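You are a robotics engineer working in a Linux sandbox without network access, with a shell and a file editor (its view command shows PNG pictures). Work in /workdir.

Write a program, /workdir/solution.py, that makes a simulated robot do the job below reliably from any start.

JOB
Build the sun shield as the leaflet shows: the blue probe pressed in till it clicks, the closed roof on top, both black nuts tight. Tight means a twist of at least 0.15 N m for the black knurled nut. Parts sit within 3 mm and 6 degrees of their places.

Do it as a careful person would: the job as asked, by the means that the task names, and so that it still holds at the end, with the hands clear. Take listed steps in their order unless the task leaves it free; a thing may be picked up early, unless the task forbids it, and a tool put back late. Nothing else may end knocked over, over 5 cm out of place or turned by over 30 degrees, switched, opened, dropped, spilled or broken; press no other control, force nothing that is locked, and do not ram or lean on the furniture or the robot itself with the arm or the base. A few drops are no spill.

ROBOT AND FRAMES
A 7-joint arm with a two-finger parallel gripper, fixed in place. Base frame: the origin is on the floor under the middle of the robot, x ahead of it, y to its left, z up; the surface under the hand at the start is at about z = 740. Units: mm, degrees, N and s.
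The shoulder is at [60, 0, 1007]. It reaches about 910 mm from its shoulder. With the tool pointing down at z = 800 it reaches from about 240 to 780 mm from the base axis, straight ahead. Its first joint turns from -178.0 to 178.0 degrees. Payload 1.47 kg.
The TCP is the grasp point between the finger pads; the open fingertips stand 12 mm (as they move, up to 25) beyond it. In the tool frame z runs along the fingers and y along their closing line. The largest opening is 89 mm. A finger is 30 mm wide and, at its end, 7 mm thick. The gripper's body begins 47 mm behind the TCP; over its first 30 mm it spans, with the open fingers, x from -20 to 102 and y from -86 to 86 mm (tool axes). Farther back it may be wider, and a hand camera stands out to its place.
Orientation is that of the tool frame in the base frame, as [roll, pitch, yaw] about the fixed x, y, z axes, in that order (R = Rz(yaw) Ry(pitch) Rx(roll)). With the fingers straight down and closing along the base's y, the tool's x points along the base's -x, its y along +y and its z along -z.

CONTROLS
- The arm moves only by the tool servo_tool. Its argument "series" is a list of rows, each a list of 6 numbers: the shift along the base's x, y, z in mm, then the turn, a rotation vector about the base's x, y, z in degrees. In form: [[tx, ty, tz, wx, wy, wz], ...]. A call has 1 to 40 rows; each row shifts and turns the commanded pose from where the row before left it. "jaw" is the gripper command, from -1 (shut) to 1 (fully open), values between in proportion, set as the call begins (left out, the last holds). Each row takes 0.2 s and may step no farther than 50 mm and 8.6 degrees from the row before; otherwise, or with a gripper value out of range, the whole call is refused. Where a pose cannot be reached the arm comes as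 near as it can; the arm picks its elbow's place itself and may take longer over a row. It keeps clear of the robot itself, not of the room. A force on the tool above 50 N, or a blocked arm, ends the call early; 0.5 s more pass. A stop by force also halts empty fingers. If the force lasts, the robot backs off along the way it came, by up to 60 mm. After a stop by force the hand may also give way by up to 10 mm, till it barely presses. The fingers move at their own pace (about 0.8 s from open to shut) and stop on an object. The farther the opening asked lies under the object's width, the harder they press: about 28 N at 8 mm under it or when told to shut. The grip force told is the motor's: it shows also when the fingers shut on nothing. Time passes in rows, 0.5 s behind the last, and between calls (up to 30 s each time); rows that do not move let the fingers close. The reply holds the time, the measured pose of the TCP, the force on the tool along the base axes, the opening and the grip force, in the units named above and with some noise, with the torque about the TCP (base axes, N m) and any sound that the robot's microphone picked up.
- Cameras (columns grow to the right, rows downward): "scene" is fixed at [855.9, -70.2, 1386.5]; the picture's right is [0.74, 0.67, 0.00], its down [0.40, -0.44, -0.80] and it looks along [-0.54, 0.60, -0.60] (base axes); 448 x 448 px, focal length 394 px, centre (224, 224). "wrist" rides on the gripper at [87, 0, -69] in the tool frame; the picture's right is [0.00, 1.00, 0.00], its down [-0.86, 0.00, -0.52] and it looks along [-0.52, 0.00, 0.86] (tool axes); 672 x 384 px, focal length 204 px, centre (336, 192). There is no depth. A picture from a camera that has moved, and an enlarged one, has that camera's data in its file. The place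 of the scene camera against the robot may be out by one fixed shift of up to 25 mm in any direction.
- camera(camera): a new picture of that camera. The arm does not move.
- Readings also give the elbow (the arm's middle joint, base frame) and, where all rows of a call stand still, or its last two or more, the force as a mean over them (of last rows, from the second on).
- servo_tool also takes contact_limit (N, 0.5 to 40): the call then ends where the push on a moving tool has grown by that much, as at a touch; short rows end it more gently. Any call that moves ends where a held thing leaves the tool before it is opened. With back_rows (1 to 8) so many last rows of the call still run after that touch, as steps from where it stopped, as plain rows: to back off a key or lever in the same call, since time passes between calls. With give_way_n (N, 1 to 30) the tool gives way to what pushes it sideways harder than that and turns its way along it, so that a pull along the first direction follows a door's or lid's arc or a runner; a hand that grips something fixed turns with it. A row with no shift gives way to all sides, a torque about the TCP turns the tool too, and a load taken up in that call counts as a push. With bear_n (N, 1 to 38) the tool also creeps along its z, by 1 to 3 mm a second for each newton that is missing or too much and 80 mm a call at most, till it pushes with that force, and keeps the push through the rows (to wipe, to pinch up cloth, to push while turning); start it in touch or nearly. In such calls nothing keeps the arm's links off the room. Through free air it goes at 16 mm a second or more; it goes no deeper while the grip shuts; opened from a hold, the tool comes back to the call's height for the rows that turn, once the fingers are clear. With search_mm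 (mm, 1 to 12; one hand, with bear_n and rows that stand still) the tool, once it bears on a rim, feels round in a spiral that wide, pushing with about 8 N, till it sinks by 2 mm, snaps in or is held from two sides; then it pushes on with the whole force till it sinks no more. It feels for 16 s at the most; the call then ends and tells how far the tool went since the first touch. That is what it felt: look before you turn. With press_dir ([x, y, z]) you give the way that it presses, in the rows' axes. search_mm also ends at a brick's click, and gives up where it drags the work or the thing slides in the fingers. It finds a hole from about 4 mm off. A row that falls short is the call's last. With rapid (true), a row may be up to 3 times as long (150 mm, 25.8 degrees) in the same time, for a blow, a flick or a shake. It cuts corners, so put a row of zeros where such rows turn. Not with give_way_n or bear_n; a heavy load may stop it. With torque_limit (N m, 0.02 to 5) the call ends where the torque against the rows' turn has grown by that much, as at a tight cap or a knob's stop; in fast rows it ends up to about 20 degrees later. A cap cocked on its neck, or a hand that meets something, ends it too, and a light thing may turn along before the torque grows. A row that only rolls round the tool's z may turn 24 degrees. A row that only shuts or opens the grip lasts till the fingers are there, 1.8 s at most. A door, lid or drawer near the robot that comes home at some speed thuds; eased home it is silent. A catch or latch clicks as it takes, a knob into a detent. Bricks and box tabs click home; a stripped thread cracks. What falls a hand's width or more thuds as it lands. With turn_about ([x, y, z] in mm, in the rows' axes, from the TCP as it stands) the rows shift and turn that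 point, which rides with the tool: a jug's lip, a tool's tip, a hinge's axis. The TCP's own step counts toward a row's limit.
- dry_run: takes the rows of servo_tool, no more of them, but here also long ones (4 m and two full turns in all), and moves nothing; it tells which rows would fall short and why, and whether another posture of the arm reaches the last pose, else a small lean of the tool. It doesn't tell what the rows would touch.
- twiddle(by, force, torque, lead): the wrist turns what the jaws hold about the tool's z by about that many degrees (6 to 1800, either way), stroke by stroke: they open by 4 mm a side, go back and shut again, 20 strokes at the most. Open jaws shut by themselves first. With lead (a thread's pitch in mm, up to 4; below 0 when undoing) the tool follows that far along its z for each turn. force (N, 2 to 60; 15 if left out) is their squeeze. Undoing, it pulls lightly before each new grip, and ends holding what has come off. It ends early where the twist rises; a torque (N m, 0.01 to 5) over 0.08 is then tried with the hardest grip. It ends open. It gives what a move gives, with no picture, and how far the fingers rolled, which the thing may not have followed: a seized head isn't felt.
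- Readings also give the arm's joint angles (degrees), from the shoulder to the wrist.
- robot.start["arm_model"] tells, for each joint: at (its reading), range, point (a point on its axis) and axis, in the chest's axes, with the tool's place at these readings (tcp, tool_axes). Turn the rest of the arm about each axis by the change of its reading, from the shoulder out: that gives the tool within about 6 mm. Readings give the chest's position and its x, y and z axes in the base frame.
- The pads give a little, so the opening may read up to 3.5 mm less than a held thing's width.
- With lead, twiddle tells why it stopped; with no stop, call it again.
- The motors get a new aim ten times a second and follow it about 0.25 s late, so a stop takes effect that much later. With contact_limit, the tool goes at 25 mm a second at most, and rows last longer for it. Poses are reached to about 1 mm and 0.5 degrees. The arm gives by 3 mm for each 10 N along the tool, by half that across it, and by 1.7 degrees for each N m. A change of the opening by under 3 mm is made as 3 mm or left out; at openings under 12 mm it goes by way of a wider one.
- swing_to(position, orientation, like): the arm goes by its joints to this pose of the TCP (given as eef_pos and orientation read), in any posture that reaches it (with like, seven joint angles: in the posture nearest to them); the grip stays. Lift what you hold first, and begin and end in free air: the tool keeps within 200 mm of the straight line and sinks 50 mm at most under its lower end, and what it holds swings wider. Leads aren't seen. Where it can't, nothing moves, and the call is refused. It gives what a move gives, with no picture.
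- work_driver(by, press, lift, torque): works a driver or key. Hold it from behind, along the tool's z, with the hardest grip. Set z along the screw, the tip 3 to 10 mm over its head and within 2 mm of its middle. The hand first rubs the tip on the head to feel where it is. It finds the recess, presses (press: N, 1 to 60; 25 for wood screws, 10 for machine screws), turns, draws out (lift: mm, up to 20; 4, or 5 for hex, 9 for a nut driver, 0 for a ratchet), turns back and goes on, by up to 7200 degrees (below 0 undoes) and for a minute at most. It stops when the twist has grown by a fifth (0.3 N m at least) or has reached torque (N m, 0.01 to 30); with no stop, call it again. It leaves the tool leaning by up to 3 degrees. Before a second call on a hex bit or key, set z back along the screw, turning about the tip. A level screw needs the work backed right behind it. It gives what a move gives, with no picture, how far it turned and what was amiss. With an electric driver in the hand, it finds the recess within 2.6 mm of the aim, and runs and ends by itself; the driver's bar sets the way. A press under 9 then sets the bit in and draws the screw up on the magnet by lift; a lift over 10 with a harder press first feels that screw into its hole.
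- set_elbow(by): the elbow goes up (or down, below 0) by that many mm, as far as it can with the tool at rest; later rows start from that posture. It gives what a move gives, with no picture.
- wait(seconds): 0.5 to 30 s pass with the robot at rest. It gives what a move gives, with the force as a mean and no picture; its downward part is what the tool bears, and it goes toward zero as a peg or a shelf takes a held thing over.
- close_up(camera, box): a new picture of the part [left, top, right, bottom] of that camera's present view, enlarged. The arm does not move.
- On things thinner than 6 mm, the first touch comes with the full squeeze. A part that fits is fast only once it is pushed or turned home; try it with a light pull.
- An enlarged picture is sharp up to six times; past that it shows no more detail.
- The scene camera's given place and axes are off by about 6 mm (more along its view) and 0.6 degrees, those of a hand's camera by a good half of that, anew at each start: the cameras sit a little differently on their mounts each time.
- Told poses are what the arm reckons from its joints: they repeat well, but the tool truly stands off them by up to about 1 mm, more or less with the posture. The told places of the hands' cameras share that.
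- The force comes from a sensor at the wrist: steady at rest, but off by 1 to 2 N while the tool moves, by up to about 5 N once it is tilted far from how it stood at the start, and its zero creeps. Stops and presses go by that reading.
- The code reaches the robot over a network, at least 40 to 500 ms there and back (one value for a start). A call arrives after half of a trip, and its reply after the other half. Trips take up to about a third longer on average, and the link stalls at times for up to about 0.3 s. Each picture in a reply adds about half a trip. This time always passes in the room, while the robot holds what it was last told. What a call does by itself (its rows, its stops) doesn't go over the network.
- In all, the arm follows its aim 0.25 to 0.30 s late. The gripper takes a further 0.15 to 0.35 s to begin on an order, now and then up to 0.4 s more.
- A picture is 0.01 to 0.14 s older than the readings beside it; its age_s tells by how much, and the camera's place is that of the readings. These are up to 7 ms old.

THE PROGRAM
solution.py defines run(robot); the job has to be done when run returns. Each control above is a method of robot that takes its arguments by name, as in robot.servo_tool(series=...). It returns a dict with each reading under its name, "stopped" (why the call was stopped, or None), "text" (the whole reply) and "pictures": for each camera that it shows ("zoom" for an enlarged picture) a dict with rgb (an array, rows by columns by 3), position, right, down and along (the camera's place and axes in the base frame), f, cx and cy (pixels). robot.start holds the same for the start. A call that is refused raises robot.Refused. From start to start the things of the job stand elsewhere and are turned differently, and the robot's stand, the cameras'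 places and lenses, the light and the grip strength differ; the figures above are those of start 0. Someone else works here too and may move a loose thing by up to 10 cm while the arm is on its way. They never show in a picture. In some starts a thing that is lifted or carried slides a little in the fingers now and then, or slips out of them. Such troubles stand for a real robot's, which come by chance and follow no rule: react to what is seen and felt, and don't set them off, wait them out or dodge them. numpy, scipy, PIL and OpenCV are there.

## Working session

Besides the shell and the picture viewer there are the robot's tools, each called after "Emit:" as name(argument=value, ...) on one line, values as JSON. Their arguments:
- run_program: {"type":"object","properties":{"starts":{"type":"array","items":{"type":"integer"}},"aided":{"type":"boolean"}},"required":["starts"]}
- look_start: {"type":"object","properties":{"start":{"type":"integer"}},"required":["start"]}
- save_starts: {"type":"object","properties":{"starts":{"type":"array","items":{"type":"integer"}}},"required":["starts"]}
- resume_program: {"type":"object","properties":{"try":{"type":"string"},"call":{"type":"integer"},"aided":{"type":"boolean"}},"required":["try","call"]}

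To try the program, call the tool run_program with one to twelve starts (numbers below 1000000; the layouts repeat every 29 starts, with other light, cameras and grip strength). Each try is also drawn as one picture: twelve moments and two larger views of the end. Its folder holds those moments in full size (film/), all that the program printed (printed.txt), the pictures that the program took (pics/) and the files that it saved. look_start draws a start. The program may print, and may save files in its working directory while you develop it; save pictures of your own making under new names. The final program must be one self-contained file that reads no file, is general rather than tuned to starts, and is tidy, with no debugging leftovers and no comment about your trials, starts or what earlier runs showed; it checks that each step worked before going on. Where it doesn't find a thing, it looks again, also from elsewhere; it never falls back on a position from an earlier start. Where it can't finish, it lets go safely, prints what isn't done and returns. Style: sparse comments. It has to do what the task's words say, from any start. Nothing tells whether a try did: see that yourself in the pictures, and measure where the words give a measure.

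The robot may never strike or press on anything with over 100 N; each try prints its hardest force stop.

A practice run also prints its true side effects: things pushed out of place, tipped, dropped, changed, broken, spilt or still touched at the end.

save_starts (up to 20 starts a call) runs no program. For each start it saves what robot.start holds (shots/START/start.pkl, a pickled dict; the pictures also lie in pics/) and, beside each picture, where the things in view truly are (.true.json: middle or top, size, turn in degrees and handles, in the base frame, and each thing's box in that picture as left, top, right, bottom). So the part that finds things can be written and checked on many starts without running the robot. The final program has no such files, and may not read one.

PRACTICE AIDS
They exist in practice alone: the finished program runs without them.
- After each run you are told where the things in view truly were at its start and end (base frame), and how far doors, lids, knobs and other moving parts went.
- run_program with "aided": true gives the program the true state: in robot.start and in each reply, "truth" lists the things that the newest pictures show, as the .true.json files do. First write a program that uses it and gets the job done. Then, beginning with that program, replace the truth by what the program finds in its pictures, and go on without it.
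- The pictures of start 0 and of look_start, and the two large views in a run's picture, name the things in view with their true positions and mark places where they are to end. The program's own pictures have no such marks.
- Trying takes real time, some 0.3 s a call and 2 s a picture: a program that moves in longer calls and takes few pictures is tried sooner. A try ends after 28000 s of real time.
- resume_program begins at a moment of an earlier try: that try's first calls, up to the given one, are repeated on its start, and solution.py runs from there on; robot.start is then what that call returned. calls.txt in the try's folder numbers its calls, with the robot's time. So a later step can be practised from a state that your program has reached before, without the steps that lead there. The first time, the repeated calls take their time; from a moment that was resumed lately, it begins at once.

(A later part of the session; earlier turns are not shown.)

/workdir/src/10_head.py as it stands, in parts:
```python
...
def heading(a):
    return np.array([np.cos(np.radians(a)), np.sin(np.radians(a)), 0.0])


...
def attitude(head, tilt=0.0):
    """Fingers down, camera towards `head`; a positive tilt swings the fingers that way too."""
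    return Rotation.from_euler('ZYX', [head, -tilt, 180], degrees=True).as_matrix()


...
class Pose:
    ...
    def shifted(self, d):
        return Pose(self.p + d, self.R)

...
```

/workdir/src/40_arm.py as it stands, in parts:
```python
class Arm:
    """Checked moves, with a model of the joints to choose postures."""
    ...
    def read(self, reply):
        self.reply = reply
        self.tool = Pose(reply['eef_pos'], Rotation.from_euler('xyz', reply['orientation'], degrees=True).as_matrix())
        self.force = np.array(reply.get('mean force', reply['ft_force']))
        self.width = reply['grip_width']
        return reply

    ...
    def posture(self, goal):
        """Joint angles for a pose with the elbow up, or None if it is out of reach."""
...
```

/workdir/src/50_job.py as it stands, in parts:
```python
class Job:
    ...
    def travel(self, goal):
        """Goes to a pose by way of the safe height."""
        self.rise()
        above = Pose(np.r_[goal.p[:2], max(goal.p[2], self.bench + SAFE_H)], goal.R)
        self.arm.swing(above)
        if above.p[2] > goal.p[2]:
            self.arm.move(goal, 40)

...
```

```bash
cd /workdir && ls && ls src runs && cat src/10_head.py src/20_view.py
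```

```text
arm.py
dev.py
exp.py
g.py
ident.py
kin.py
lib0.py
lib1.py
mk.sh
mont.py
o.py
pics
runs
shots
show.py
solution.py
src
start0
t_spot.py
vis.py
x.pkl
runs:
002_start11
003_start11
004_start7
005_start7
006_start0
006_start8
007_start30
007_start31
007_start33
007_start34
007_start35
007_start36
007_start39
007_start40
008_start3
008_start8

src:
10_head.py
20_view.py
30_fit.py
40_arm.py
50_job.py
"""Builds the sun shield: probe, three louvre rings, roof and two nuts."""
from collections import namedtuple

import cv2
import numpy as np
from scipy.ndimage import gaussian_filter1d, map_coordinates
from scipy.optimize import least_squares
from scipy.spatial.transform import Rotation

X, Y, Z = np.eye(3)

# Part dimensions in mm; heights are above the bench.
BASE_R, BASE_H = 58.0, 14.0
PLATE_H, SOCKET_H, ROD_H = 46.0, 57.0, 130.0
ROD_X = 30.0
SHELL_H = 18.0
NUT_R, NUT_H = 11.5, 14.0
PROBE_R = 7.5
SAFE_H = 205.0


class Retry(Exception):
    """This attempt at a step failed, and the step may be tried again."""


class GiveUp(Exception):
    """The job cannot be finished."""


def unit(v):
    return v / np.linalg.norm(v, axis=-1, keepdims=True)


def wrap(a):
    return (a + 180) % 360 - 180


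def bearing(v):
    return np.degrees(np.arctan2(v[1], v[0]))


def heading(a):
    return np.array([np.cos(np.radians(a)), np.sin(np.radians(a)), 0.0])


def rot(w):
    return Rotation.from_rotvec(w, degrees=True).as_matrix()


def rotvec(R):
    return Rotation.from_matrix(R).as_rotvec(degrees=True)


def attitude(head, tilt=0.0):
    """Fingers down, camera towards `head`; a positive tilt swings the fingers that way too."""
    return Rotation.from_euler('ZYX', [head, -tilt, 180], degrees=True).as_matrix()


def tip_reach(opening):
    """How far the fingertips stand beyond the TCP; they swing on 55 mm links."""
    return np.sqrt(55.0 ** 2 - (opening / 2 - 9.0) ** 2) - 30.05


class Pose:
    def __init__(self, p, R=np.eye(3)):
        self.p, self.R = np.array(p, float), R

    def __call__(self, points):
        return np.asarray(points, float) @ self.R.T + self.p

    def __matmul__(self, other):
        return Pose(self(other.p), self.R @ other.R)

    def inv(self):
        return Pose(-self.p @ self.R, self.R.T)

    def shifted(self, d):
        return Pose(self.p + d, self.R)

    def nudged(self, x):
        return self @ Pose(x[:3], rot(x[3:]))

    @property
    def yaw(self):
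        return bearing(self.R[:, 0])


def flat(p, yaw):
    return Pose(p, rot(yaw * Z))


class View:
    """A picture, its camera's pose, and colour maps that tell the parts from the wood."""

    def __init__(self, picture, cam):
        self.cam, self.f = cam, picture['f']
        self.centre = np.array([picture['cx'], picture['cy']]) - 0.5
        self.rgb = picture['rgb'].astype(np.float32)
        r, g, b = np.moveaxis(self.rgb, 2, 0)
        self.channels = {'light': b, 'dark': -r, 'blue': b - r, 'grey': 2 * (b - g)}

    def pixels(self, points, cam=None):
        cam = cam or self.cam
        d = (points - cam.p) @ cam.R
        return self.centre + self.f * d[..., :2] / np.maximum(d[..., 2:], 1.0)

    def inside(self, q, margin=3):
        h, w = self.rgb.shape[:2]
        return (q[..., 0] > margin) & (q[..., 0] < w - 1 - margin) & (q[..., 1] > margin) & (q[..., 1] < h - 1 - margin)

    def sample(self, image, points):
        q = self.pixels(points).astype(np.float32)
        return cv2.remap(image, q[..., 0], q[..., 1], cv2.INTER_LINEAR)

    def classes(self):
        """Soft masks, stacked in the order of WOOD, WHITE, DARK, BLUE."""
        r, g, b = np.moveaxis(cv2.GaussianBlur(self.rgb, (0, 0), 0.7) + 6, 2, 0)
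        yellow, red = np.log(g / b), np.log(r / g)
        bench = (yellow > 0.12) & (red < 0.17) & (g > 70)
        tone, level = (np.median(yellow[bench]), np.median(g[bench])) if bench.mean() > 0.01 else (0.22, 160)

        def ramp(v, lo, hi):
            return np.clip((v - lo) / (hi - lo), 0, 1)

        wood = ramp(yellow, tone - 0.17, tone - 0.09)
        blue = ramp(np.log(b / r), 0.45, 0.7) * ramp(-yellow, 0.2, 0.35)
        white = (1 - wood) * ramp(b / min(level, 215), 0.7, 0.95) * (1 - blue)
        dark = (1 - wood) * ramp(g / level, 0.85, 0.65) * ramp(red, 0.35, 0.2) * (1 - blue)
        return np.dstack([wood, white, dark, blue]).astype(np.float32)


WOOD, WHITE, DARK, BLUE = range(4)


class TopMap:
    """A view's colour classes, projected on the level plane through `centre`."""

    def __init__(self, view, centre, radius, cell=1.5):
        self.centre, self.cell = np.array(centre, float), cell
        axis = np.arange(-radius, radius + cell / 2, cell)
        self.points = np.dstack([*np.meshgrid(axis, axis), np.zeros((len(axis),) * 2)]) + self.centre
        self.seen = view.inside(view.pixels(self.points), 0)
        self.maps = view.sample(view.classes(), self.points) * self.seen[..., None]

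    def mean(self, layer, region, size, yaw=0):
        """Mean of a class over region(x, y), for the region laid at every cell."""
        axis = np.arange(-int(size / self.cell), int(size / self.cell) + 1) * self.cell
        x, y = np.meshgrid(axis, axis)
        c, s, _ = heading(yaw)
        kernel = region(c * x + s * y, c * y - s * x).astype(np.float32)
        return cv2.filter2D(self.maps[..., layer], -1, kernel / kernel.sum(), borderType=cv2.BORDER_CONSTANT)

    def band(self, layer, inner, outer):
        return self.mean(layer, lambda x, y: (np.hypot(x, y) >= inner) & (np.hypot(x, y) <= outer), outer)

    def peaks(self, score, floor, apart):
        score = score.copy()
        while score.max() > floor:
            cell = np.unravel_index(score.argmax(), score.shape)
            yield cell, self.points[cell], score[cell]
            score[np.linalg.norm(self.points - self.points[cell], axis=2) < apart] = -1


def box_distance(x, y, a, b, r):
    """Signed distance from a rectangle of half sides a, b with corners of radius r."""
    u, v = np.abs(x) - a + r, np.abs(y) - b + r
    return np.hypot(np.maximum(u, 0), np.maximum(v, 0)) + np.minimum(np.maximum(u, v), 0) - r


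Part = namedtuple('Part', 'kind pose score')


def spot_stands(view, centre, radius):
    top = TopMap(view, centre + BASE_H * Z, radius, 3.0)
    score = np.minimum(top.band(DARK, 35, 55) + 0.25, top.band(WOOD, 63, 74) + 0.1) - top.band(WOOD, 0, 52)
    for _, p, s in top.peaks(score, 0.75, 100):
        plate = TopMap(view, p + (PLATE_H - BASE_H) * Z, 60)
        middle = (len(plate.points) // 2,) * 2
        fits = {yaw: plate.mean(DARK, lambda x, y: abs(box_distance(x, y, 43, 25, 12) - 6) < 4, 55, yaw)[middle]
                - plate.mean(DARK, lambda x, y: abs(box_distance(x, y, 43, 25, 12) + 6) < 4, 55, yaw)[middle]
                for yaw in range(-90, 90, 5)}
        yield Part('stand', flat(p - BASE_H * Z, max(fits, key=fits.get)), s)


def spot_shells(view, centre, radius):
    top = TopMap(view, centre + 10 * Z, radius, 2.0)

    def body(x, y):
        return (box_distance(x, y, 46, 28, 14) < -2) & (np.hypot(x, y) > 19)

    def border(x, y):
        return abs(box_distance(x, y, 46, 28, 14) - 6) < 3

    yaws = np.arange(-90, 90, 5)
    scores = np.array([top.mean(WHITE, body, 56, a) - top.mean(WHITE, border, 64, a) for a in yaws])
    closed = top.band(WHITE, 0, 9)
    for cell, p, s in top.peaks(scores.max(0), 0.72, 50):
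        yaw = yaws[scores[(slice(None), *cell)].argmax()]
        yield Part('roof' if closed[cell] > 0.6 else 'ring', flat(p - 10 * Z, yaw), s)


def spot_nuts(view, centre, radius):
    top = TopMap(view, centre + 9 * Z, radius, 1.0)
    score = top.band(DARK, 3, 11) - top.band(DARK, 16, 21) - 2 * top.band(BLUE, 0, 21)
    score[top.band(WOOD, 16, 24) < 0.35] = 0
    for _, p, s in top.peaks(score, 0.64, 20):
        yield Part('nut', flat(p - 9 * Z, 0), s)


def spot_probes(view, centre, radius):
    """The probe's frame lies in the middle of its blue body, with z towards the grey cap."""
    top = TopMap(view, centre + PROBE_R * Z, radius, 1.0)
    score = top.band(BLUE, 0, 8) - 2 * top.band(BLUE, 17, 26)
    score[top.band(WOOD, 14, 30) < 0.3] = 0
    for _, p, s in top.peaks(score, 0.45, 30):
        near = TopMap(view, p, 36, 1.0)
        middle = (len(near.points) // 2,) * 2
        fits = {yaw: 1.5 * near.mean(BLUE, lambda x, y: (abs(x) < 10) & (abs(y) < 7), 14, yaw)[middle]
                - near.mean(WOOD, lambda x, y: (abs(x - 18) < 6) & (abs(y) < 5), 26, yaw)[middle]
                + near.mean(WOOD, lambda x, y: (abs(x + 17) < 5) & (abs(y) < 7), 26, yaw)[middle] / 2
                for yaw in range(-180, 180, 6)}
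        yield Part('probe', Pose(p, rot(max(fits, key=fits.get) * Z) @ rot(90 * Y)), s)
```

```bash
cd /workdir && cat src/30_fit.py src/40_arm.py
```

```text
# A shape maps the camera's place, in the part's frame, to the edges that show from there.
# Across an edge, its channel falls in the direction of the normal.
Edge = namedtuple('Edge', 'points tangents normals channel')


def circle(radius, z, count=40, x=0.0):
    a = (np.arange(count) + 0.5) * 2 * np.pi / count
    normals = np.c_[np.cos(a), np.sin(a), 0 * a]
    return radius * normals + [x, 0, z], np.cross(Z, normals), normals


def line(start, end, normal, count):
    start, end = np.array(start, float), np.array(end, float)
    return np.linspace(start, end, count), np.tile(unit(end - start), (count, 1)), np.tile(normal, (count, 1))


def sides(a, b, corner, z):
    """The straight parts of a rounded rectangle."""
    lines = [line([corner - a, s * b, z], [a - corner, s * b, z], s * Y, 24) for s in (1, -1)]
    lines += [line([s * a, corner - b, z], [s * a, b - corner, z], s * X, 14) for s in (1, -1)]
    return [np.vstack(column) for column in zip(*lines)]


def rim(curve, upper, lower, eye, channel):
    """Where a curve is outline; the faces that meet in it slope up by `upper` and `lower` degrees."""
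    points, tangents, out = curve
    a, b = (out * np.cos(np.radians(s)) + Z * np.sin(np.radians(s)) for s in (upper, lower))
    keep = (np.sum((eye - points) * a, 1) > 0) != (np.sum((eye - points) * b, 1) > 0)
    return Edge(points[keep], tangents[keep], (a + b)[keep], channel)


def flanks(radius, low, high, eye, channel, count=14):
    spread = np.degrees(np.arccos(min(1.0, radius / max(np.hypot(eye[0], eye[1]), 1e-6))))
    normals = [heading(bearing(eye) + s * spread) for s in (1, -1)]
    return [Edge(*line(radius * n + low * Z, radius * n + high * Z, n, count), channel) for n in normals]


def far_side(edge, eye):
    keep = np.sum((eye - edge.points) * np.cross(edge.tangents, Z), 1) < 0
    return Edge(edge.points[keep], edge.tangents[keep], edge.normals[keep], edge.channel)


def base_shape(eye):
    return [rim(circle(BASE_R - 0.15, BASE_H, 120), 50, 0, eye, 'dark')]


def stand_shape(eye):
    return base_shape(eye) + [rim(sides(43.1, 25.1, 15, PLATE_H), 90, 0, eye, 'light'),
                              rim(circle(8.95, SOCKET_H), 90, 0, eye, 'dark'),
                              rim(circle(8.95, PLATE_H), 0, -90, eye, 'dark')]


def finger_shape(opening):
    tip, half = tip_reach(opening), opening / 2
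    edges = [line([14, s * (half + 2.5), tip - 0.9], [14, s * (half + 5), tip - 0.9], Z, 12) for s in (1, -1)]
    edges += [line([15, s * (half + 7.3), tip - 8], [15, s * (half + 7.3), tip - 4], s * Y, 12) for s in (1, -1)]
    return lambda eye: [Edge(*e, 'dark') for e in edges]


def shell_shape(kind):
    def shape(eye):
        edges = [rim(sides(46, 28, 15, 8.5), 45, 0, eye, 'light'),
                 rim(sides(42, 24, 12, 13.0), 90, 45, eye, 'light'),
                 rim(sides(46, 28, 15, 0.0), 0, -90, eye, 'grey')]
        for x in (ROD_X, -ROD_X):
            points, tangents, out = circle(2.4, SHELL_H, 28, x)
            edges.append(Edge(points, tangents, -out, 'light'))
        return edges
    return shape


def nut_shape(eye):
    points, tangents, out = circle(2.0, NUT_H, 20)
    return [rim(circle(NUT_R, NUT_H, 60), 90, 0, eye, 'dark'),
            rim(circle(NUT_R, 0, 60), 0, -90, eye, 'dark'),
            Edge(points, tangents, -out, 'light')]


def probe_shape(eye):
    return (flanks(PROBE_R, -9, 8, eye, 'blue') + flanks(6.3, 14, 22, eye, 'blue', 10)
            + [rim(circle(PROBE_R, -10.5), 0, -90, eye, 'blue'),
               rim(circle(4.5, 27), 90, 30, eye, 'blue')])


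def trace_edge(view, cam, pose, edge, reach):
    """Finds an edge within `reach` mm; gives model points, found pixels and normals in mm per pixel."""
    points = pose(edge.points)
    at = view.pixels(points, cam)
    along = view.pixels(pose(edge.points + 0.01 * edge.tangents), cam) - at + 1e-9
    along = unit(along)
    across = np.c_[along[:, 1], -along[:, 0]]
    across *= np.sign(np.sum((view.pixels(pose(edge.points + 0.01 * edge.normals), cam) - at) * across, 1))[:, None]
    scale = view.f / np.maximum((points - cam.p) @ cam.R[:, 2], 20)
    span = max(3, int(reach * np.median(scale)))
    steps = np.arange(-span - 2, span + 2.1, 0.5)
    profile = 0
    for offset in (-1.5, 0, 1.5):
        q = (at + offset * along)[:, None] + steps[:, None] * across[:, None]
        profile = profile + map_coordinates(view.channels[edge.channel], [q[..., 1], q[..., 0]],
                                            order=1, mode='nearest') / 3
    fall = -2 * gaussian_filter1d(profile, 2.0, axis=1, order=1, mode='nearest')
    i = np.argmax((fall * np.exp(-0.5 * (steps / span) ** 2))[:, 4:-4], 1) + 4
    row = np.arange(len(at))
    for _ in range(2):
        i = np.clip(i + (fall[row, i + 1] > fall[row, i]) - (fall[row, i - 1] > fall[row, i]), 2, len(steps) - 3)
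    before, peak, after = fall[row, i - 1], fall[row, i], fall[row, i + 1]
    found = at + (steps[i] + 0.25 * (before - after) / np.minimum(before - 2 * peak + after, -1e-6))[:, None] * across
    good = (peak > 2) & (peak >= before) & (peak >= after) & view.inside(found)
    return edge.points[good], found[good], (across / scale[:, None])[good]


def adjust(scene, slack, reaches):
    """Fits the unknowns x of scene(x), a list of (view, camera, pose, shape), to the pictures' edges.

    `slack` is how far each unknown may be expected to stray. Gives x and the share of edges that match.
    """
    slack = np.array(slack, float)
    x = np.zeros(len(slack))
    for reach in reaches:
        traces, total = [], 0
        for view, cam, pose, shape in scene(x):
            edges = [e for e in shape(pose.inv()(cam.p)) if len(e.points)]
            total += sum(len(e.points) for e in edges)
            traces.append([np.vstack(c) for c in zip(*(trace_edge(view, cam, pose, e, reach) for e in edges))])

        def misses(x):
            return np.concatenate([np.sum((view.pixels(pose(points), cam) - found) * across, 1)
                                   for (view, cam, pose, _), (points, found, across) in zip(scene(x), traces)])

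        soft = max(reach / 5, 0.15)

        def cost(x):
            miss = misses(x)
            return np.r_[np.sign(miss) * soft * np.sqrt(np.log1p((miss / soft) ** 2)), 0.5 * x / slack]

        x = least_squares(cost, x, x_scale=slack, max_nfev=15).x
    return x, np.sum(np.abs(misses(x)) < 0.45) / total


def fit(view, shape, pose, slack, reaches=(5, 2.5, 1.2, 0.7)):
    x, match = adjust(lambda x: [(view, view.cam, pose.nudged(x), shape)], slack, reaches)
    return pose.nudged(x), match


class Arm:
    """Checked moves, with a model of the joints to choose postures."""

    def __init__(self, robot):
        self.robot = robot
        model = robot.start['arm_model']
        chest = np.array(robot.start['chest position'])
        self.zero = np.array(model['at'])
        self.low, self.high = np.array(model['range']).T
        self.points, self.axes = np.array(model['point']) + chest, unit(np.array(model['axis']))
        self.home = Pose(np.array(model['tcp']) + chest, Rotation.from_matrix(np.array(model['tool_axes']).T).as_matrix())
        self.read(robot.start)
        self.aim = self.tool

    def read(self, reply):
        self.reply = reply
        self.tool = Pose(reply['eef_pos'], Rotation.from_euler('xyz', reply['orientation'], degrees=True).as_matrix())
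        self.force = np.array(reply.get('mean force', reply['ft_force']))
        self.width = reply['grip_width']
        return reply

    def forward(self, angles):
        chain, joints = Pose(np.zeros(3)), []
        for R, point in zip(rot(self.axes * (angles - self.zero)[:, None]), self.points):
            joints.append(chain(point))
            chain = chain @ Pose(point - R @ point, R)
        return chain @ self.home, np.array(joints)

    def posture(self, goal):
        """Joint angles for a pose with the elbow up, or None if it is out of reach."""
        side = bearing(goal(-200 * Z) - self.points[0])
        lean = np.degrees(np.arcsin(goal.R[:, 2] @ heading(side)))
        roll = wrap(side - bearing(goal.R[:, 1]) - 90)
        seed = [side, 20, 0, 100, 0, np.clip(60 - 2 * lean, -70, 110), np.clip(roll, -155, 155)]

        def error(angles):
            tool = self.forward(angles)[0]
            return np.r_[tool.p - goal.p, 3 * rotvec(tool.R @ goal.R.T), 0.01 * angles[2]]

        best = least_squares(error, seed, bounds=(self.low + 6, self.high - 6), max_nfev=40)
        return best.x if np.linalg.norm(best.fun[:6]) < 0.5 and abs(best.x[2]) < 45 else None

    def swing(self, goal):
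        angles = self.posture(goal)
        if angles is None:
            raise Retry('a pose is out of reach')
        orientation = Rotation.from_matrix(goal.R).as_euler('xyz', degrees=True)
        self.read(self.robot.swing_to(position=goal.p.tolist(), orientation=orientation.tolist(), like=angles.tolist()))
        self.arrived(goal, 'the arm was stopped on its way')

    def arrived(self, goal, complaint=None):
        off = np.linalg.norm(self.tool.p - goal.p)
        there = not self.reply['stopped'] and off < 6 and np.linalg.norm(rotvec(self.tool.R @ goal.R.T)) < 3
        self.aim = goal if there else self.tool
        if complaint and not there:
            raise Retry(complaint)
        return there

    def rows(self, goal, step):
        shift, turn = goal.p - self.aim.p, rotvec(goal.R @ self.aim.R.T)
        count = int(np.clip(np.ceil(max(np.linalg.norm(shift) / step, np.linalg.norm(turn) / 7)), 1, 40))
        return [(np.r_[shift, turn] / count).tolist()] * count

    def move(self, goal, step=30):
        self.read(self.robot.servo_tool(series=self.rows(goal, step)))
        self.arrived(goal, 'a move fell short')

    def feel(self, goal, limit, step=5, **options):
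        """Moves until something is touched; tells whether the goal was reached freely."""
        self.read(self.robot.servo_tool(series=self.rows(goal, step), contact_limit=limit, **options))
        return self.arrived(goal)

    def settle(self, goal, tolerance=0.4):
        """Moves in free air and takes out what the joints' sticking leaves over."""
        self.move(goal)
        for _ in range(4):
            miss = goal.p - self.tool.p
            if np.linalg.norm(miss[:2]) < tolerance and abs(miss[2]) < 1:
                break
            self.move(goal.shifted([0, 0, 4]))
            self.aim = self.aim.shifted(-0.7 * miss)
            self.move(goal)

    def hold_still(self, rows=3, **options):
        return self.read(self.robot.servo_tool(series=[[0.0] * 6] * rows, **options))

    def jaws(self, opening):
        self.hold_still(1, jaw=float(np.clip(opening / 44.5 - 1, -1, 1)))


class Eye:
    """The hand camera, with its true place on the tool."""

    def __init__(self, robot, arm):
        self.robot, self.arm = robot, arm
        picture = robot.start['pictures']['wrist']
        self.told_mount = arm.tool.inv() @ self.told(picture)
        self.mount = self.told_mount
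        self.f, self.size = picture['f'], np.array(picture['rgb'].shape[1::-1])

    @staticmethod
    def told(picture):
        axes = np.c_[picture['right'], picture['down'], picture['along']]
        return Pose(picture['position'], Rotation.from_matrix(axes).as_matrix())

    def view(self, picture):
        tool = self.told(picture) @ self.told_mount.inv()
        view = View(picture, tool @ self.mount)
        view.tool = tool
        return view

    def wide(self):
        return self.view(self.robot.camera(camera='wrist')['pictures']['wrist'])

    def close(self, centre, radius):
        """An enlarged picture of the ball round `centre`."""
        d = (self.arm.tool @ self.mount).inv()(centre)
        depth = max(d[2], 30)
        half = self.f * radius * np.hypot(depth, d[1]) / depth ** 2
        box = self.size * np.clip(2 * half / self.size[1], 1 / 6, 1)
        corner = np.clip(self.size / 2 + self.f * d[:2] / depth - box / 2, 0, self.size - box)
        reply = self.robot.close_up(camera='wrist', box=np.r_[corner, corner + box].tolist())
        return self.view(reply['pictures']['zoom'])

    def facing(self, target, R, distance, slant):
        """The tool pose that sees `target` on a ray `slant` degrees off the tool's z."""
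        ray = np.array([-np.sin(np.radians(slant)), 0, np.cos(np.radians(slant))])
        return Pose(target - R @ (self.mount.p + distance * ray), R)
```

```bash
cd /workdir && cat src/50_job.py dev.py exp.py mk.sh show.py
```

```text
class Job:
    def __init__(self, robot):
        self.robot = robot
        self.arm = Arm(robot)
        self.eye = Eye(robot, self.arm)
        self.bench = 740.0
        self.stand = None

    def on_bench(self, p, height=0.0):
        return np.array([p[0], p[1], self.bench + height])

    def rise(self):
        if self.arm.tool.p[2] < self.bench + SAFE_H - 3:
            self.arm.move(Pose(self.on_bench(self.arm.aim.p, SAFE_H), self.arm.aim.R), 40)

    def travel(self, goal):
        """Goes to a pose by way of the safe height."""
        self.rise()
        above = Pose(np.r_[goal.p[:2], max(goal.p[2], self.bench + SAFE_H)], goal.R)
        self.arm.swing(above)
        if above.p[2] > goal.p[2]:
            self.arm.move(goal, 40)

    def find_stand(self):
        side = bearing(self.arm.tool.p)
        for offset in (0, -35, 35, -70, 70):
            self.travel(Pose(self.on_bench(450 * heading(side + offset), 360), attitude(side + offset, 15)))
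            view = self.eye.wide()
            for guess in spot_stands(view, self.on_bench(view.cam.p), 600):
                if np.linalg.norm(guess.pose.p[:2]) < 800 and self.calibrate(guess.pose.p):
                    return
        raise GiveUp('the stand was not found')

    def calibrate(self, place):
        """Finds the stand and the camera's true mounting together, from views all round."""
        arm, eye = self.arm, self.eye
        side = bearing(place)
        self.travel(eye.facing(place, attitude(side), 300, 5))
        stand = next(spot_stands(eye.close(place, 130), place, 90), None)
        if stand is None:
            return False
        stand = stand.pose
        out, left = heading(side), heading(side + 90)
        over = stand(185 * Z) - 40 * out
        views, fingers = [], []
        arm.jaws(20)
        for shift, turn, tilt in ((0, 0, 0), (-90 * left, 0, 0), (-40 * left, -90, 0), (70 * out, -125, 0),
                                  (70 * out, 125, 0), (40 * left, 90, 0), (90 * left, 0, 0), (-50 * out, 0, 20)):
            self.travel(Pose(over + shift, attitude(side + turn, tilt)))
            views.append(eye.close(stand(30 * Z), 62))
            if abs(turn) >= 90:
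                view = eye.close(arm.tool([12, 0, 20]), 14)
                behind = view.sample(view.classes(), view.tool([[[14, y, 32] for y in range(-24, 25, 4)]]))
                if behind[..., DARK].mean() < 0.1:
                    fingers.append((view, finger_shape(arm.width)))

        def scene(x):
            mount, pose = eye.told_mount.nudged(x[:6]), stand.nudged(np.r_[x[6:9], 0, 0, x[9]])
            return ([(v, v.tool @ mount, pose, stand_shape) for v in views]
                    + [(v, v.tool @ mount, v.tool, shape) for v, shape in fingers])

        x, match = adjust(scene, [3, 3, 5, 0.2, 0.2, 0.2, 20, 20, 20, 10], (10, 7, 4, 2, 1.2, 0.8))
        self.note('calibrate', x, match, len(fingers))
        if match < 0.55:
            return False
        eye.mount = eye.told_mount.nudged(x[:6])
        self.stand = stand.nudged(np.r_[x[6:9], 0, 0, x[9]])
        self.bench = self.stand.p[2]
        self.note('stand', self.stand.p, self.stand.yaw)
        return True

    def note(self, *a):
        print(self.arm.reply['t'], *a)



# ---- development harness ----
import pickle
np.set_printoptions(precision=2,suppress=True,linewidth=200)
SKIP=('t','eef_pos','orientation','ft_force','wrist_torque','grip_width','finger_force','joint angles','elbow','chest position','chest axes',"joints allow a turn about the tool's z of",'mean force')
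class Spy:
    def __init__(s,robot):
        s._r=robot; s.start=robot.start; s.Refused=robot.Refused; s.log=[]; s.state=robot.start; s.n=0; s.out=open('trace.txt','w'); s.truth=robot.start.get('truth'); s.job=None
    def __getattr__(s,name):
        def call(**kw):
            import sys
            r=getattr(s._r,name)(**kw); s.n+=1
            fr=sys._getframe(1); st=[]
            while fr and len(st)<4: st.append(fr.f_code.co_name); fr=fr.f_back
            if r.get('truth') is not None: s.truth=r['truth']
            if 'eef_pos' in r:
                s.state=r; extra=[l for l in r['text'].split('\n') if l.split(':')[0] not in SKIP]
                o={k:(np.round(v,2).tolist() if not isinstance(v,(str,bool)) else v) for k,v in kw.items() if k not in('series','position','orientation','like')}
                print(s.n,r['t'],name[:5],'<'.join(st[:3]),o or '',r['eef_pos'],r['orientation'],'F',r.get('mean force',r['ft_force']),r['wrist_torque'],'w',r['grip_width'],r['finger_force'],np.round(r['joint angles']).astype(int),extra or '',file=s.out,flush=True)
            for k,p in r['pictures'].items():
                m=s.job.eye.mount if s.job else None
                s.log.append(dict(n=s.n,tag='%d %s'%(s.n,st[2] if st[1] in('close','wide') else st[1]),pic=p,state={k:v for k,v in s.state.items() if k!='pictures'},truth=r.get('truth'),mount=m and (m.p,m.R),told=m and (s.job.eye.told_mount.p,s.job.eye.told_mount.R)))
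                print(s.n,'   pic',len(s.log)-1,'<'.join(st[:3]),file=s.out,flush=True)
            return r
        return call
    def save(s): pickle.dump(s.log,open('log.pkl','wb'))
def run(robot):
    spy=Spy(robot); job=Job(spy); spy.job=job; arm,eye=job.arm,job.eye
    try:
        job.find_stand()
        S=job.stand; side=bearing(S.p)
        job.travel(eye.facing(S.p,attitude(side,16),420,16)); v=eye.wide()
        parts=[p for fn in (spot_shells,spot_nuts,spot_probes) for p in fn(v,S.p,330) if np.linalg.norm((p.pose.p-S.p)[:2])>60]
        print([(p.kind,p.pose.p,round(p.score,2)) for p in parts])
        arm.jaws(89)
        for kind,rad in (('ring',55),('roof',55),('nut',20),('probe',32)):
            P=[p for p in parts if p.kind==kind][0].pose
            for dh,sl in ((0,0),(90,25),(-90,35)):
                g=eye.facing(P.p,attitude(bearing(P.p)+dh),190,sl)
                if np.linalg.norm((g.p-S.p)[:2])<150: g=eye.facing(P.p,attitude(bearing(P.p)+dh),240/np.cos(np.radians(sl)),sl)
                job.travel(g); eye.close(P.p+5*Z,rad); spy.log[-1]['tag']=kind; spy.log[-1]['guess']=(P.p,P.R)
        spy.log[0]['stand']=(S.p,S.R)
    finally:
        spy.save()
cat src/[1-8]*.py dev.py ${1:-exp.py} > solution.py; python3 -c "compile(open('solution.py').read(),'s','exec')"
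import pickle,sys,numpy as np,cv2
from PIL import Image
def grid(ims,out,cols=3,scale=1,labels=None):
    ims=[cv2.resize(np.ascontiguousarray(i),None,fx=scale,fy=scale,interpolation=cv2.INTER_AREA if scale<1 else cv2.INTER_CUBIC) for i in ims]
    h=max(i.shape[0] for i in ims);w=max(i.shape[1] for i in ims)
    W=np.zeros((h*((len(ims)+cols-1)//cols),w*cols,3),'u1')
    for k,i in enumerate(ims):
        i=i.copy(); cv2.putText(i,str(labels[k] if labels else k),(2,12),0,.45,(255,0,255))
        W[k//cols*h:k//cols*h+i.shape[0],k%cols*w:k%cols*w+i.shape[1]]=i
    Image.fromarray(W).save(out)
if __name__=='__main__':
    L=pickle.load(open(sys.argv[1],'rb'))
    idx=eval(sys.argv[2]) if len(sys.argv)>2 else range(len(L))
    grid([L[i]['pic']['rgb'] for i in idx],'pics/a.png',int(sys.argv[3]) if len(sys.argv)>3 else 3,float(sys.argv[4]) if len(sys.argv)>4 else 1,[f"{i} {L[i]['tag']}" for i in idx])
```

View /workdir/start0/pics/000_wrist.png

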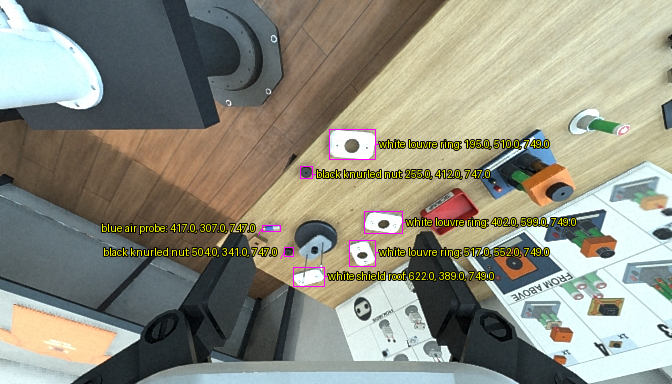

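```bash
cd /workdir && ls runs/008_start3 runs/008_start3/* | head -40; cat runs/008_start3/trace.txt | cut -c1-220 | tail -30; cat shots/3/pics/000_wrist.true.json | head -80
```

```text
runs/008_start3/calls.txt
runs/008_start3/film.png
runs/008_start3/log.pkl
runs/008_start3/printed.txt
runs/008_start3/solution.py
runs/008_start3/trace.txt

runs/008_start3:
calls.txt
film
film.png
log.pkl
pics
printed.txt
solution.py
trace.txt

runs/008_start3/film:
00_0s.png
01_6s.png
02_11s.png
03_22s.png
04_29s.png
05_34s.png
06_40s.png
07_45s.png
08_51s.png
09_63s.png
10_69s.png
11_70s.png

runs/008_start3/pics:
000_scene.json
000_scene.png
000_wrist.json
000_wrist.png
002_wrist.json
002_wrist.png
005_zoom.json
005_zoom.png
31    pic 10 close<calibrate<find_stand
32    pic 11 close<calibrate<find_stand
33 35.2 servo move<rise<travel  [397.4, 422.2, 944.7] [179.8, 0.1, 133.2] F [0.3, 0.3, 0.1] [-0.04, 0.04, 0.0] w 19.7 0.1 [ 50  14   2 103  -1  63 -81] 
34 38.0 swing swing<travel<calibrate  [363.6, 459.3, 945.4] [179.7, 0.1, 43.1] F [0.2, 0.0, 0.2] [0.0, 0.02, 0.01] w 19.7 0.0 [ 56  16   1 100   0  64  14] 
35 38.9 servo move<travel<calibrate  [363.3, 458.4, 924.5] [179.7, 0.2, 43.2] F [0.3, -0.1, 0.4] [0.02, 0.04, 0.0] w 19.7 0.1 [ 56  17   1 102   0  61  14] 
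36    pic 12 close<calibrate<find_stand
37 40.0 servo move<rise<travel  [363.6, 459.3, 945.0] [179.8, 0.1, 43.2] F [0.1, 0.1, 0.4] [-0.02, 0.01, 0.0] w 19.7 0.0 [ 56  16   1 100   0  64  14] 
38 41.6 swing swing<travel<calibrate  [387.8, 358.4, 945.0] [179.9, -20.2, 43.0] F [0.0, 0.3, 0.1] [-0.06, 0.01, -0.01] w 19.7 0.0 [ 50  -7  -2 136  -4  31   8] 
39 42.5 servo move<travel<calibrate  [388.3, 358.8, 924.9] [179.8, -20.1, 43.0] F [0.0, 0.2, -0.1] [-0.02, 0.0, -0.01] w 19.7 0.1 [ 50  -5  -2 138  -4  28   8] 
40    pic 13 close<calibrate<find_stand
41 44.0 servo move<rise<travel  [387.8, 358.4, 946.0] [179.8, -20.1, 43.0] F [0.1, 0.3, 0.4] [-0.04, 0.02, 0.0] w 19.7 0.1 [ 50  -8  -2 136  -4  32   8] 
42 45.5 swing swing<travel<run  [408.2, 380.8, 1075.4] [179.8, -16.0, 42.9] F [0.1, 0.3, 0.2] [-0.04, 0.02, 0.0] w 19.7 0.0 [ 49  -6  -1 110  -2  59   6] 
43    pic 14 wide<run<<module>
44 48.6 servo hold_still<jaws<run {'jaw': 1.0} [407.3, 381.0, 1075.4] [179.8, -16.0, 43.0] F [0.24, 0.29, 0.03] [-0.03, 0.05, 0.0] w 88.7 0.0 [ 50  -6  -1 110  -2  59   6] 
45 49.9 swing swing<travel<run  [310.9, 481.2, 945.7] [179.9, 0.1, 56.8] F [0.1, 0.4, -0.4] [-0.04, 0.02, 0.01] w 88.7 0.0 [ 62  15   1 102   0  64   6] 
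46 51.2 servo move<travel<run  [311.9, 481.2, 866.6] [180.0, 0.0, 56.6] F [0.4, 0.3, 0.3] [-0.03, 0.04, -0.01] w 88.7 0.0 [ 61  20   2 108  -1  52   6] 
47    pic 15 close<run<<module>
48 52.9 servo move<rise<travel  [311.2, 480.5, 946.6] [-180.0, 0.0, 56.7] F [0.2, 0.2, -0.1] [-0.03, 0.03, 0.0] w 88.7 0.1 [ 60  15   2 102  -1  63   6] 
49 55.5 swing swing<travel<run  [360.8, 548.0, 945.9] [-179.8, 0.1, 146.8] F [0.2, 0.2, -0.1] [-0.02, 0.02, 0.0] w 88.7 0.0 [ 59  32   3  76  -2  72 -85] 
50 56.9 servo move<travel<run  [360.6, 547.6, 848.7] [-179.8, 0.1, 146.7] F [0.3, 0.2, 0.0] [-0.03, 0.02, 0.0] w 88.7 0.1 [ 59  37   3  85  -2  58 -84] 
51    pic 16 close<run<<module>
52 58.4 servo move<rise<travel  [360.1, 547.3, 946.3] [-179.9, 0.1, 146.7] F [0.3, 0.3, 0.0] [-0.04, 0.05, 0.0] w 88.7 0.1 [ 58  32   5  76  -3  72 -84] 
53 62.6 swing swing<travel<run  [430.0, 505.8, 946.5] [-179.8, 0.1, -33.2] F [0.1, 0.2, 0.1] [-0.03, 0.01, -0.01] w 88.7 0.1 [54 32  0 76  0 72 87] 
54 63.7 servo move<travel<run  [429.8, 505.6, 915.4] [-179.8, 0.1, -33.1] F [0.4, 0.2, -0.1] [-0.02, 0.05, 0.0] w 88.7 0.1 [54 33  0 80  0 67 87] 
55    pic 17 close<run<<module>
56 65.0 servo move<rise<travel  [429.9, 505.4, 946.5] [-180.0, 0.0, -33.1] F [0.6, -0.4, 0.1] [0.06, 0.08, 0.0] w 88.7 0.2 [54 32  0 76  0 72 87] 
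57 67.6 swing swing<travel<run  [563.8, 377.6, 946.2] [179.9, 0.0, 33.6] F [-0.3, -0.1, 0.0] [0.01, -0.04, -0.01] w 88.7 0.2 [36 33  1 75 -1 72  4] 
58 69.3 servo move<travel<run  [563.7, 377.2, 916.3] [-180.0, 0.0, 33.6] F [0.4, 0.3, 0.1] [-0.03, 0.06, 0.01] w 88.7 0.0 [36 34  1 78 -1 68  4] 
59    pic 18 close<run<<module>
60 70.4 servo move<rise<travel  [563.5, 377.2, 946.0] [-180.0, 0.1, 33.7] F [-0.6, 0.4, -0.6] [-0.05, -0.09, 0.02] w 88.7 0.0 [36 33  1 75 -1 72  4] 
{"time_s": 0.0, "things": [{"name": "white louvre ring", "centre": [265.0, 482.0, 749.0], "size": [92.0, 56.0, 18.0], "yaw": -65.0, "tilt": 0, "foot_top_z": [740.0, 758.0], "box": [469, 0, 509, 13]}, {"name": "white louvre ring", "centre": [357.0, 550.0, 749.0], "size": [92.0, 56.0, 18.0], "yaw": -41.0, "tilt": 0, "foot_top_z": [740.0, 758.0], "box": [493, 20, 583, 105]}, {"name": "white louvre ring", "centre": [453.0, 593.0, 749.0], "size": [92.0, 56.0, 18.0], "yaw": 117.0, "tilt": 0, "foot_top_z": [740.0, 758.0], "box": [497, 112, 570, 165]}, {"name": "white shield roof", "centre": [634.0, 423.0, 749.0], "size": [92.0, 56.0, 18.0], "yaw": -164.0, "tilt": 0, "foot_top_z": [740.0, 758.0], "box": [384, 208, 417, 248]}, {"name": "blue air probe", "centre": [428.0, 283.0, 747.0], "size": [15.0, 15.0, 47.0], "yaw": 40.0, "tilt": 90, "foot_top_z": [740.0, 755.0], "box": [318, 107, 342, 135]}, {"name": "black knurled nut", "centre": [387.0, 356.0, 747.0], "size": [23.0, 23.0, 14.0], "yaw": -77.0, "tilt": 0, "foot_top_z": [740.0, 754.0], "box": [374, 80, 394, 102]}, {"name": "black knurled nut", "centre": [586.0, 538.0, 747.0], "size": [23.0, 23.0, 14.0], "yaw": 85.0, "tilt": 0, "foot_top_z": [740.0, 754.0], "box": [460, 204, 477, 218]}, {"name": "wooden probe holder", "centre": [468.0, 260.0, 747.0], "size":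 [40.0, 40.0, 15.0], "yaw": -45.0, "tilt": 0, "foot_top_z": [740.0, 755.0], "box": [297, 128, 334, 166]}, {"name": "shield stand", "centre": [454.0, 423.0, 805.0], "size": [116.0, 116.0, 130.0], "yaw": -45.0, "tilt": 0, "foot_top_z": [740.0, 870.0], "box": [383, 98, 496, 194]}]}
```

```bash
cd /workdir && cat > t_reach.py <<'EOF'
import pickle,json,glob
src=''.join(open(f).read() for f in sorted(glob.glob('src/[1-4]*.py')))
exec(src)
np.set_printoptions(precision=1,suppress=True,linewidth=200)
class R: pass
for s in range(12):
    r=R(); r.start=pickle.load(open(f'shots/{s}/start.pkl','rb')); arm=Arm(r)
    if s==0:
        print(arm.points,arm.low,arm.high)
        for tilt in (0,10,20):
          for z in (765,800,850,900,945,1000):
            rr=[d for d in range(600,950,5) if arm.posture(Pose(np.r_[arm.points[0][:2],0]+d*heading(45)+z*Z,attitude(45,tilt))) is not None]
            print(tilt,z,max(rr))
    th={}
    for f in glob.glob(f'shots/{s}/pics/*.true.json'):
        for t in json.load(open(f))['things']: th[(t['name'],tuple(t['centre']))]=t
    out=[]
    for (n,c),t in th.items():
        if n.split()[-1] in('ring','roof','nut','probe','stand'):
            out.append((round(np.linalg.norm(np.array(c[:2])-arm.points[0][:2])),n.split()[-1]))
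    print(s,arm.points[0],sorted(out))
EOF
python3 t_reach.py
```

```text
[[  60.     0.2 1007.1]
 [  60.     0.2 1007.1]
 [  61.     5.2 1300.1]
 [  70.4   56.8 1299.1]
 [ 133.1  400.5 1334.9]
 [ 133.1  400.5 1334.9]
 [ 146.8  475.3 1238. ]] [-175. -116. -175.   -3. -175.  -95. -175.] [175. 118. 175. 181. 175. 178. 175.]
0 765 725
0 800 720
0 850 715
0 900 710
0 945 695
0 1000 675
10 765 765
10 800 765
10 850 760
10 900 755
10 945 745
10 1000 725
20 765 800
20 800 805
20 850 800
20 900 795
20 945 785
20 1000 770
0 [  60.     0.2 1007.1] [(456, 'nut'), (471, 'probe'), (527, 'ring'), (560, 'nut'), (683, 'roof'), (690, 'ring'), (716, 'ring')]
1 [  60.     0.3 1006.9] [(389, 'ring'), (399, 'nut'), (469, 'probe'), (481, 'nut'), (493, 'stand'), (567, 'roof'), (631, 'ring'), (663, 'ring')]
2 [  59.9    0.  1006.9] [(343, 'roof'), (404, 'nut'), (428, 'ring'), (493, 'stand'), (501, 'probe'), (529, 'nut'), (613, 'ring'), (624, 'ring')]
3 [  60.1   -0.1 1007. ] [(464, 'probe'), (483, 'nut'), (524, 'ring'), (578, 'stand'), (625, 'ring'), (711, 'ring'), (713, 'roof'), (752, 'nut')]
4 [  60.1    0.1 1007.1] [(420, 'nut'), (460, 'ring'), (539, 'probe'), (557, 'ring'), (590, 'stand'), (592, 'nut'), (660, 'ring'), (737, 'roof')]
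5 [  60.     0.1 1007. ] [(412, 'ring'), (481, 'nut'), (531, 'ring'), (547, 'nut'), (589, 'probe'), (606, 'ring'), (668, 'roof')]
6 [  60.     0.1 1007. ] [(417, 'ring'), (454, 'nut'), (455, 'probe'), (533, 'stand'), (543, 'nut'), (549, 'ring'), (691, 'ring'), (705, 'roof')]
7 [  59.8   -0.1 1007.1] [(445, 'ring'), (532, 'stand'), (558, 'ring'), (571, 'roof'), (633, 'nut'), (665, 'ring'), (680, 'probe'), (683, 'nut')]
8 [  60.     0.  1006.9] [(529, 'ring'), (585, 'nut'), (630, 'roof'), (710, 'probe'), (712, 'ring'), (756, 'ring'), (802, 'nut')]
9 [  60.1    0.  1006.9] [(448, 'roof'), (491, 'nut'), (582, 'nut'), (590, 'stand'), (601, 'ring'), (667, 'ring'), (700, 'probe'), (702, 'ring')]
10 [  59.9    0.  1007.1] [(360, 'ring'), (466, 'probe'), (479, 'ring'), (482, 'stand'), (524, 'nut'), (550, 'nut'), (618, 'ring'), (618, 'roof')]
11 [  60.2   -0.1 1007. ] [(380, 'ring'), (435, 'probe'), (435, 'ring'), (461, 'nut'), (524, 'nut'), (528, 'stand'), (608, 'roof'), (619, 'ring')]
```

```bash
cd /workdir && sed -i 's/for dh,sl in ((0,0),(90,25),(-90,35)):/for dh,sl in ((0,0),(90,25),(-90,35),(0,45)):/' exp.py && python3 - <<'EOF'
s=open('/workdir/exp.py').read()
s=s.replace("                job.travel(g); eye.close","                if arm.posture(g) is None or arm.posture(g.shifted([0,0,945-g.p[2]])) is None: continue\n                job.travel(g); eye.close")
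open('/workdir/exp.py','w').write(s)
EOF
sh mk.sh
```

```text
(no output)
```

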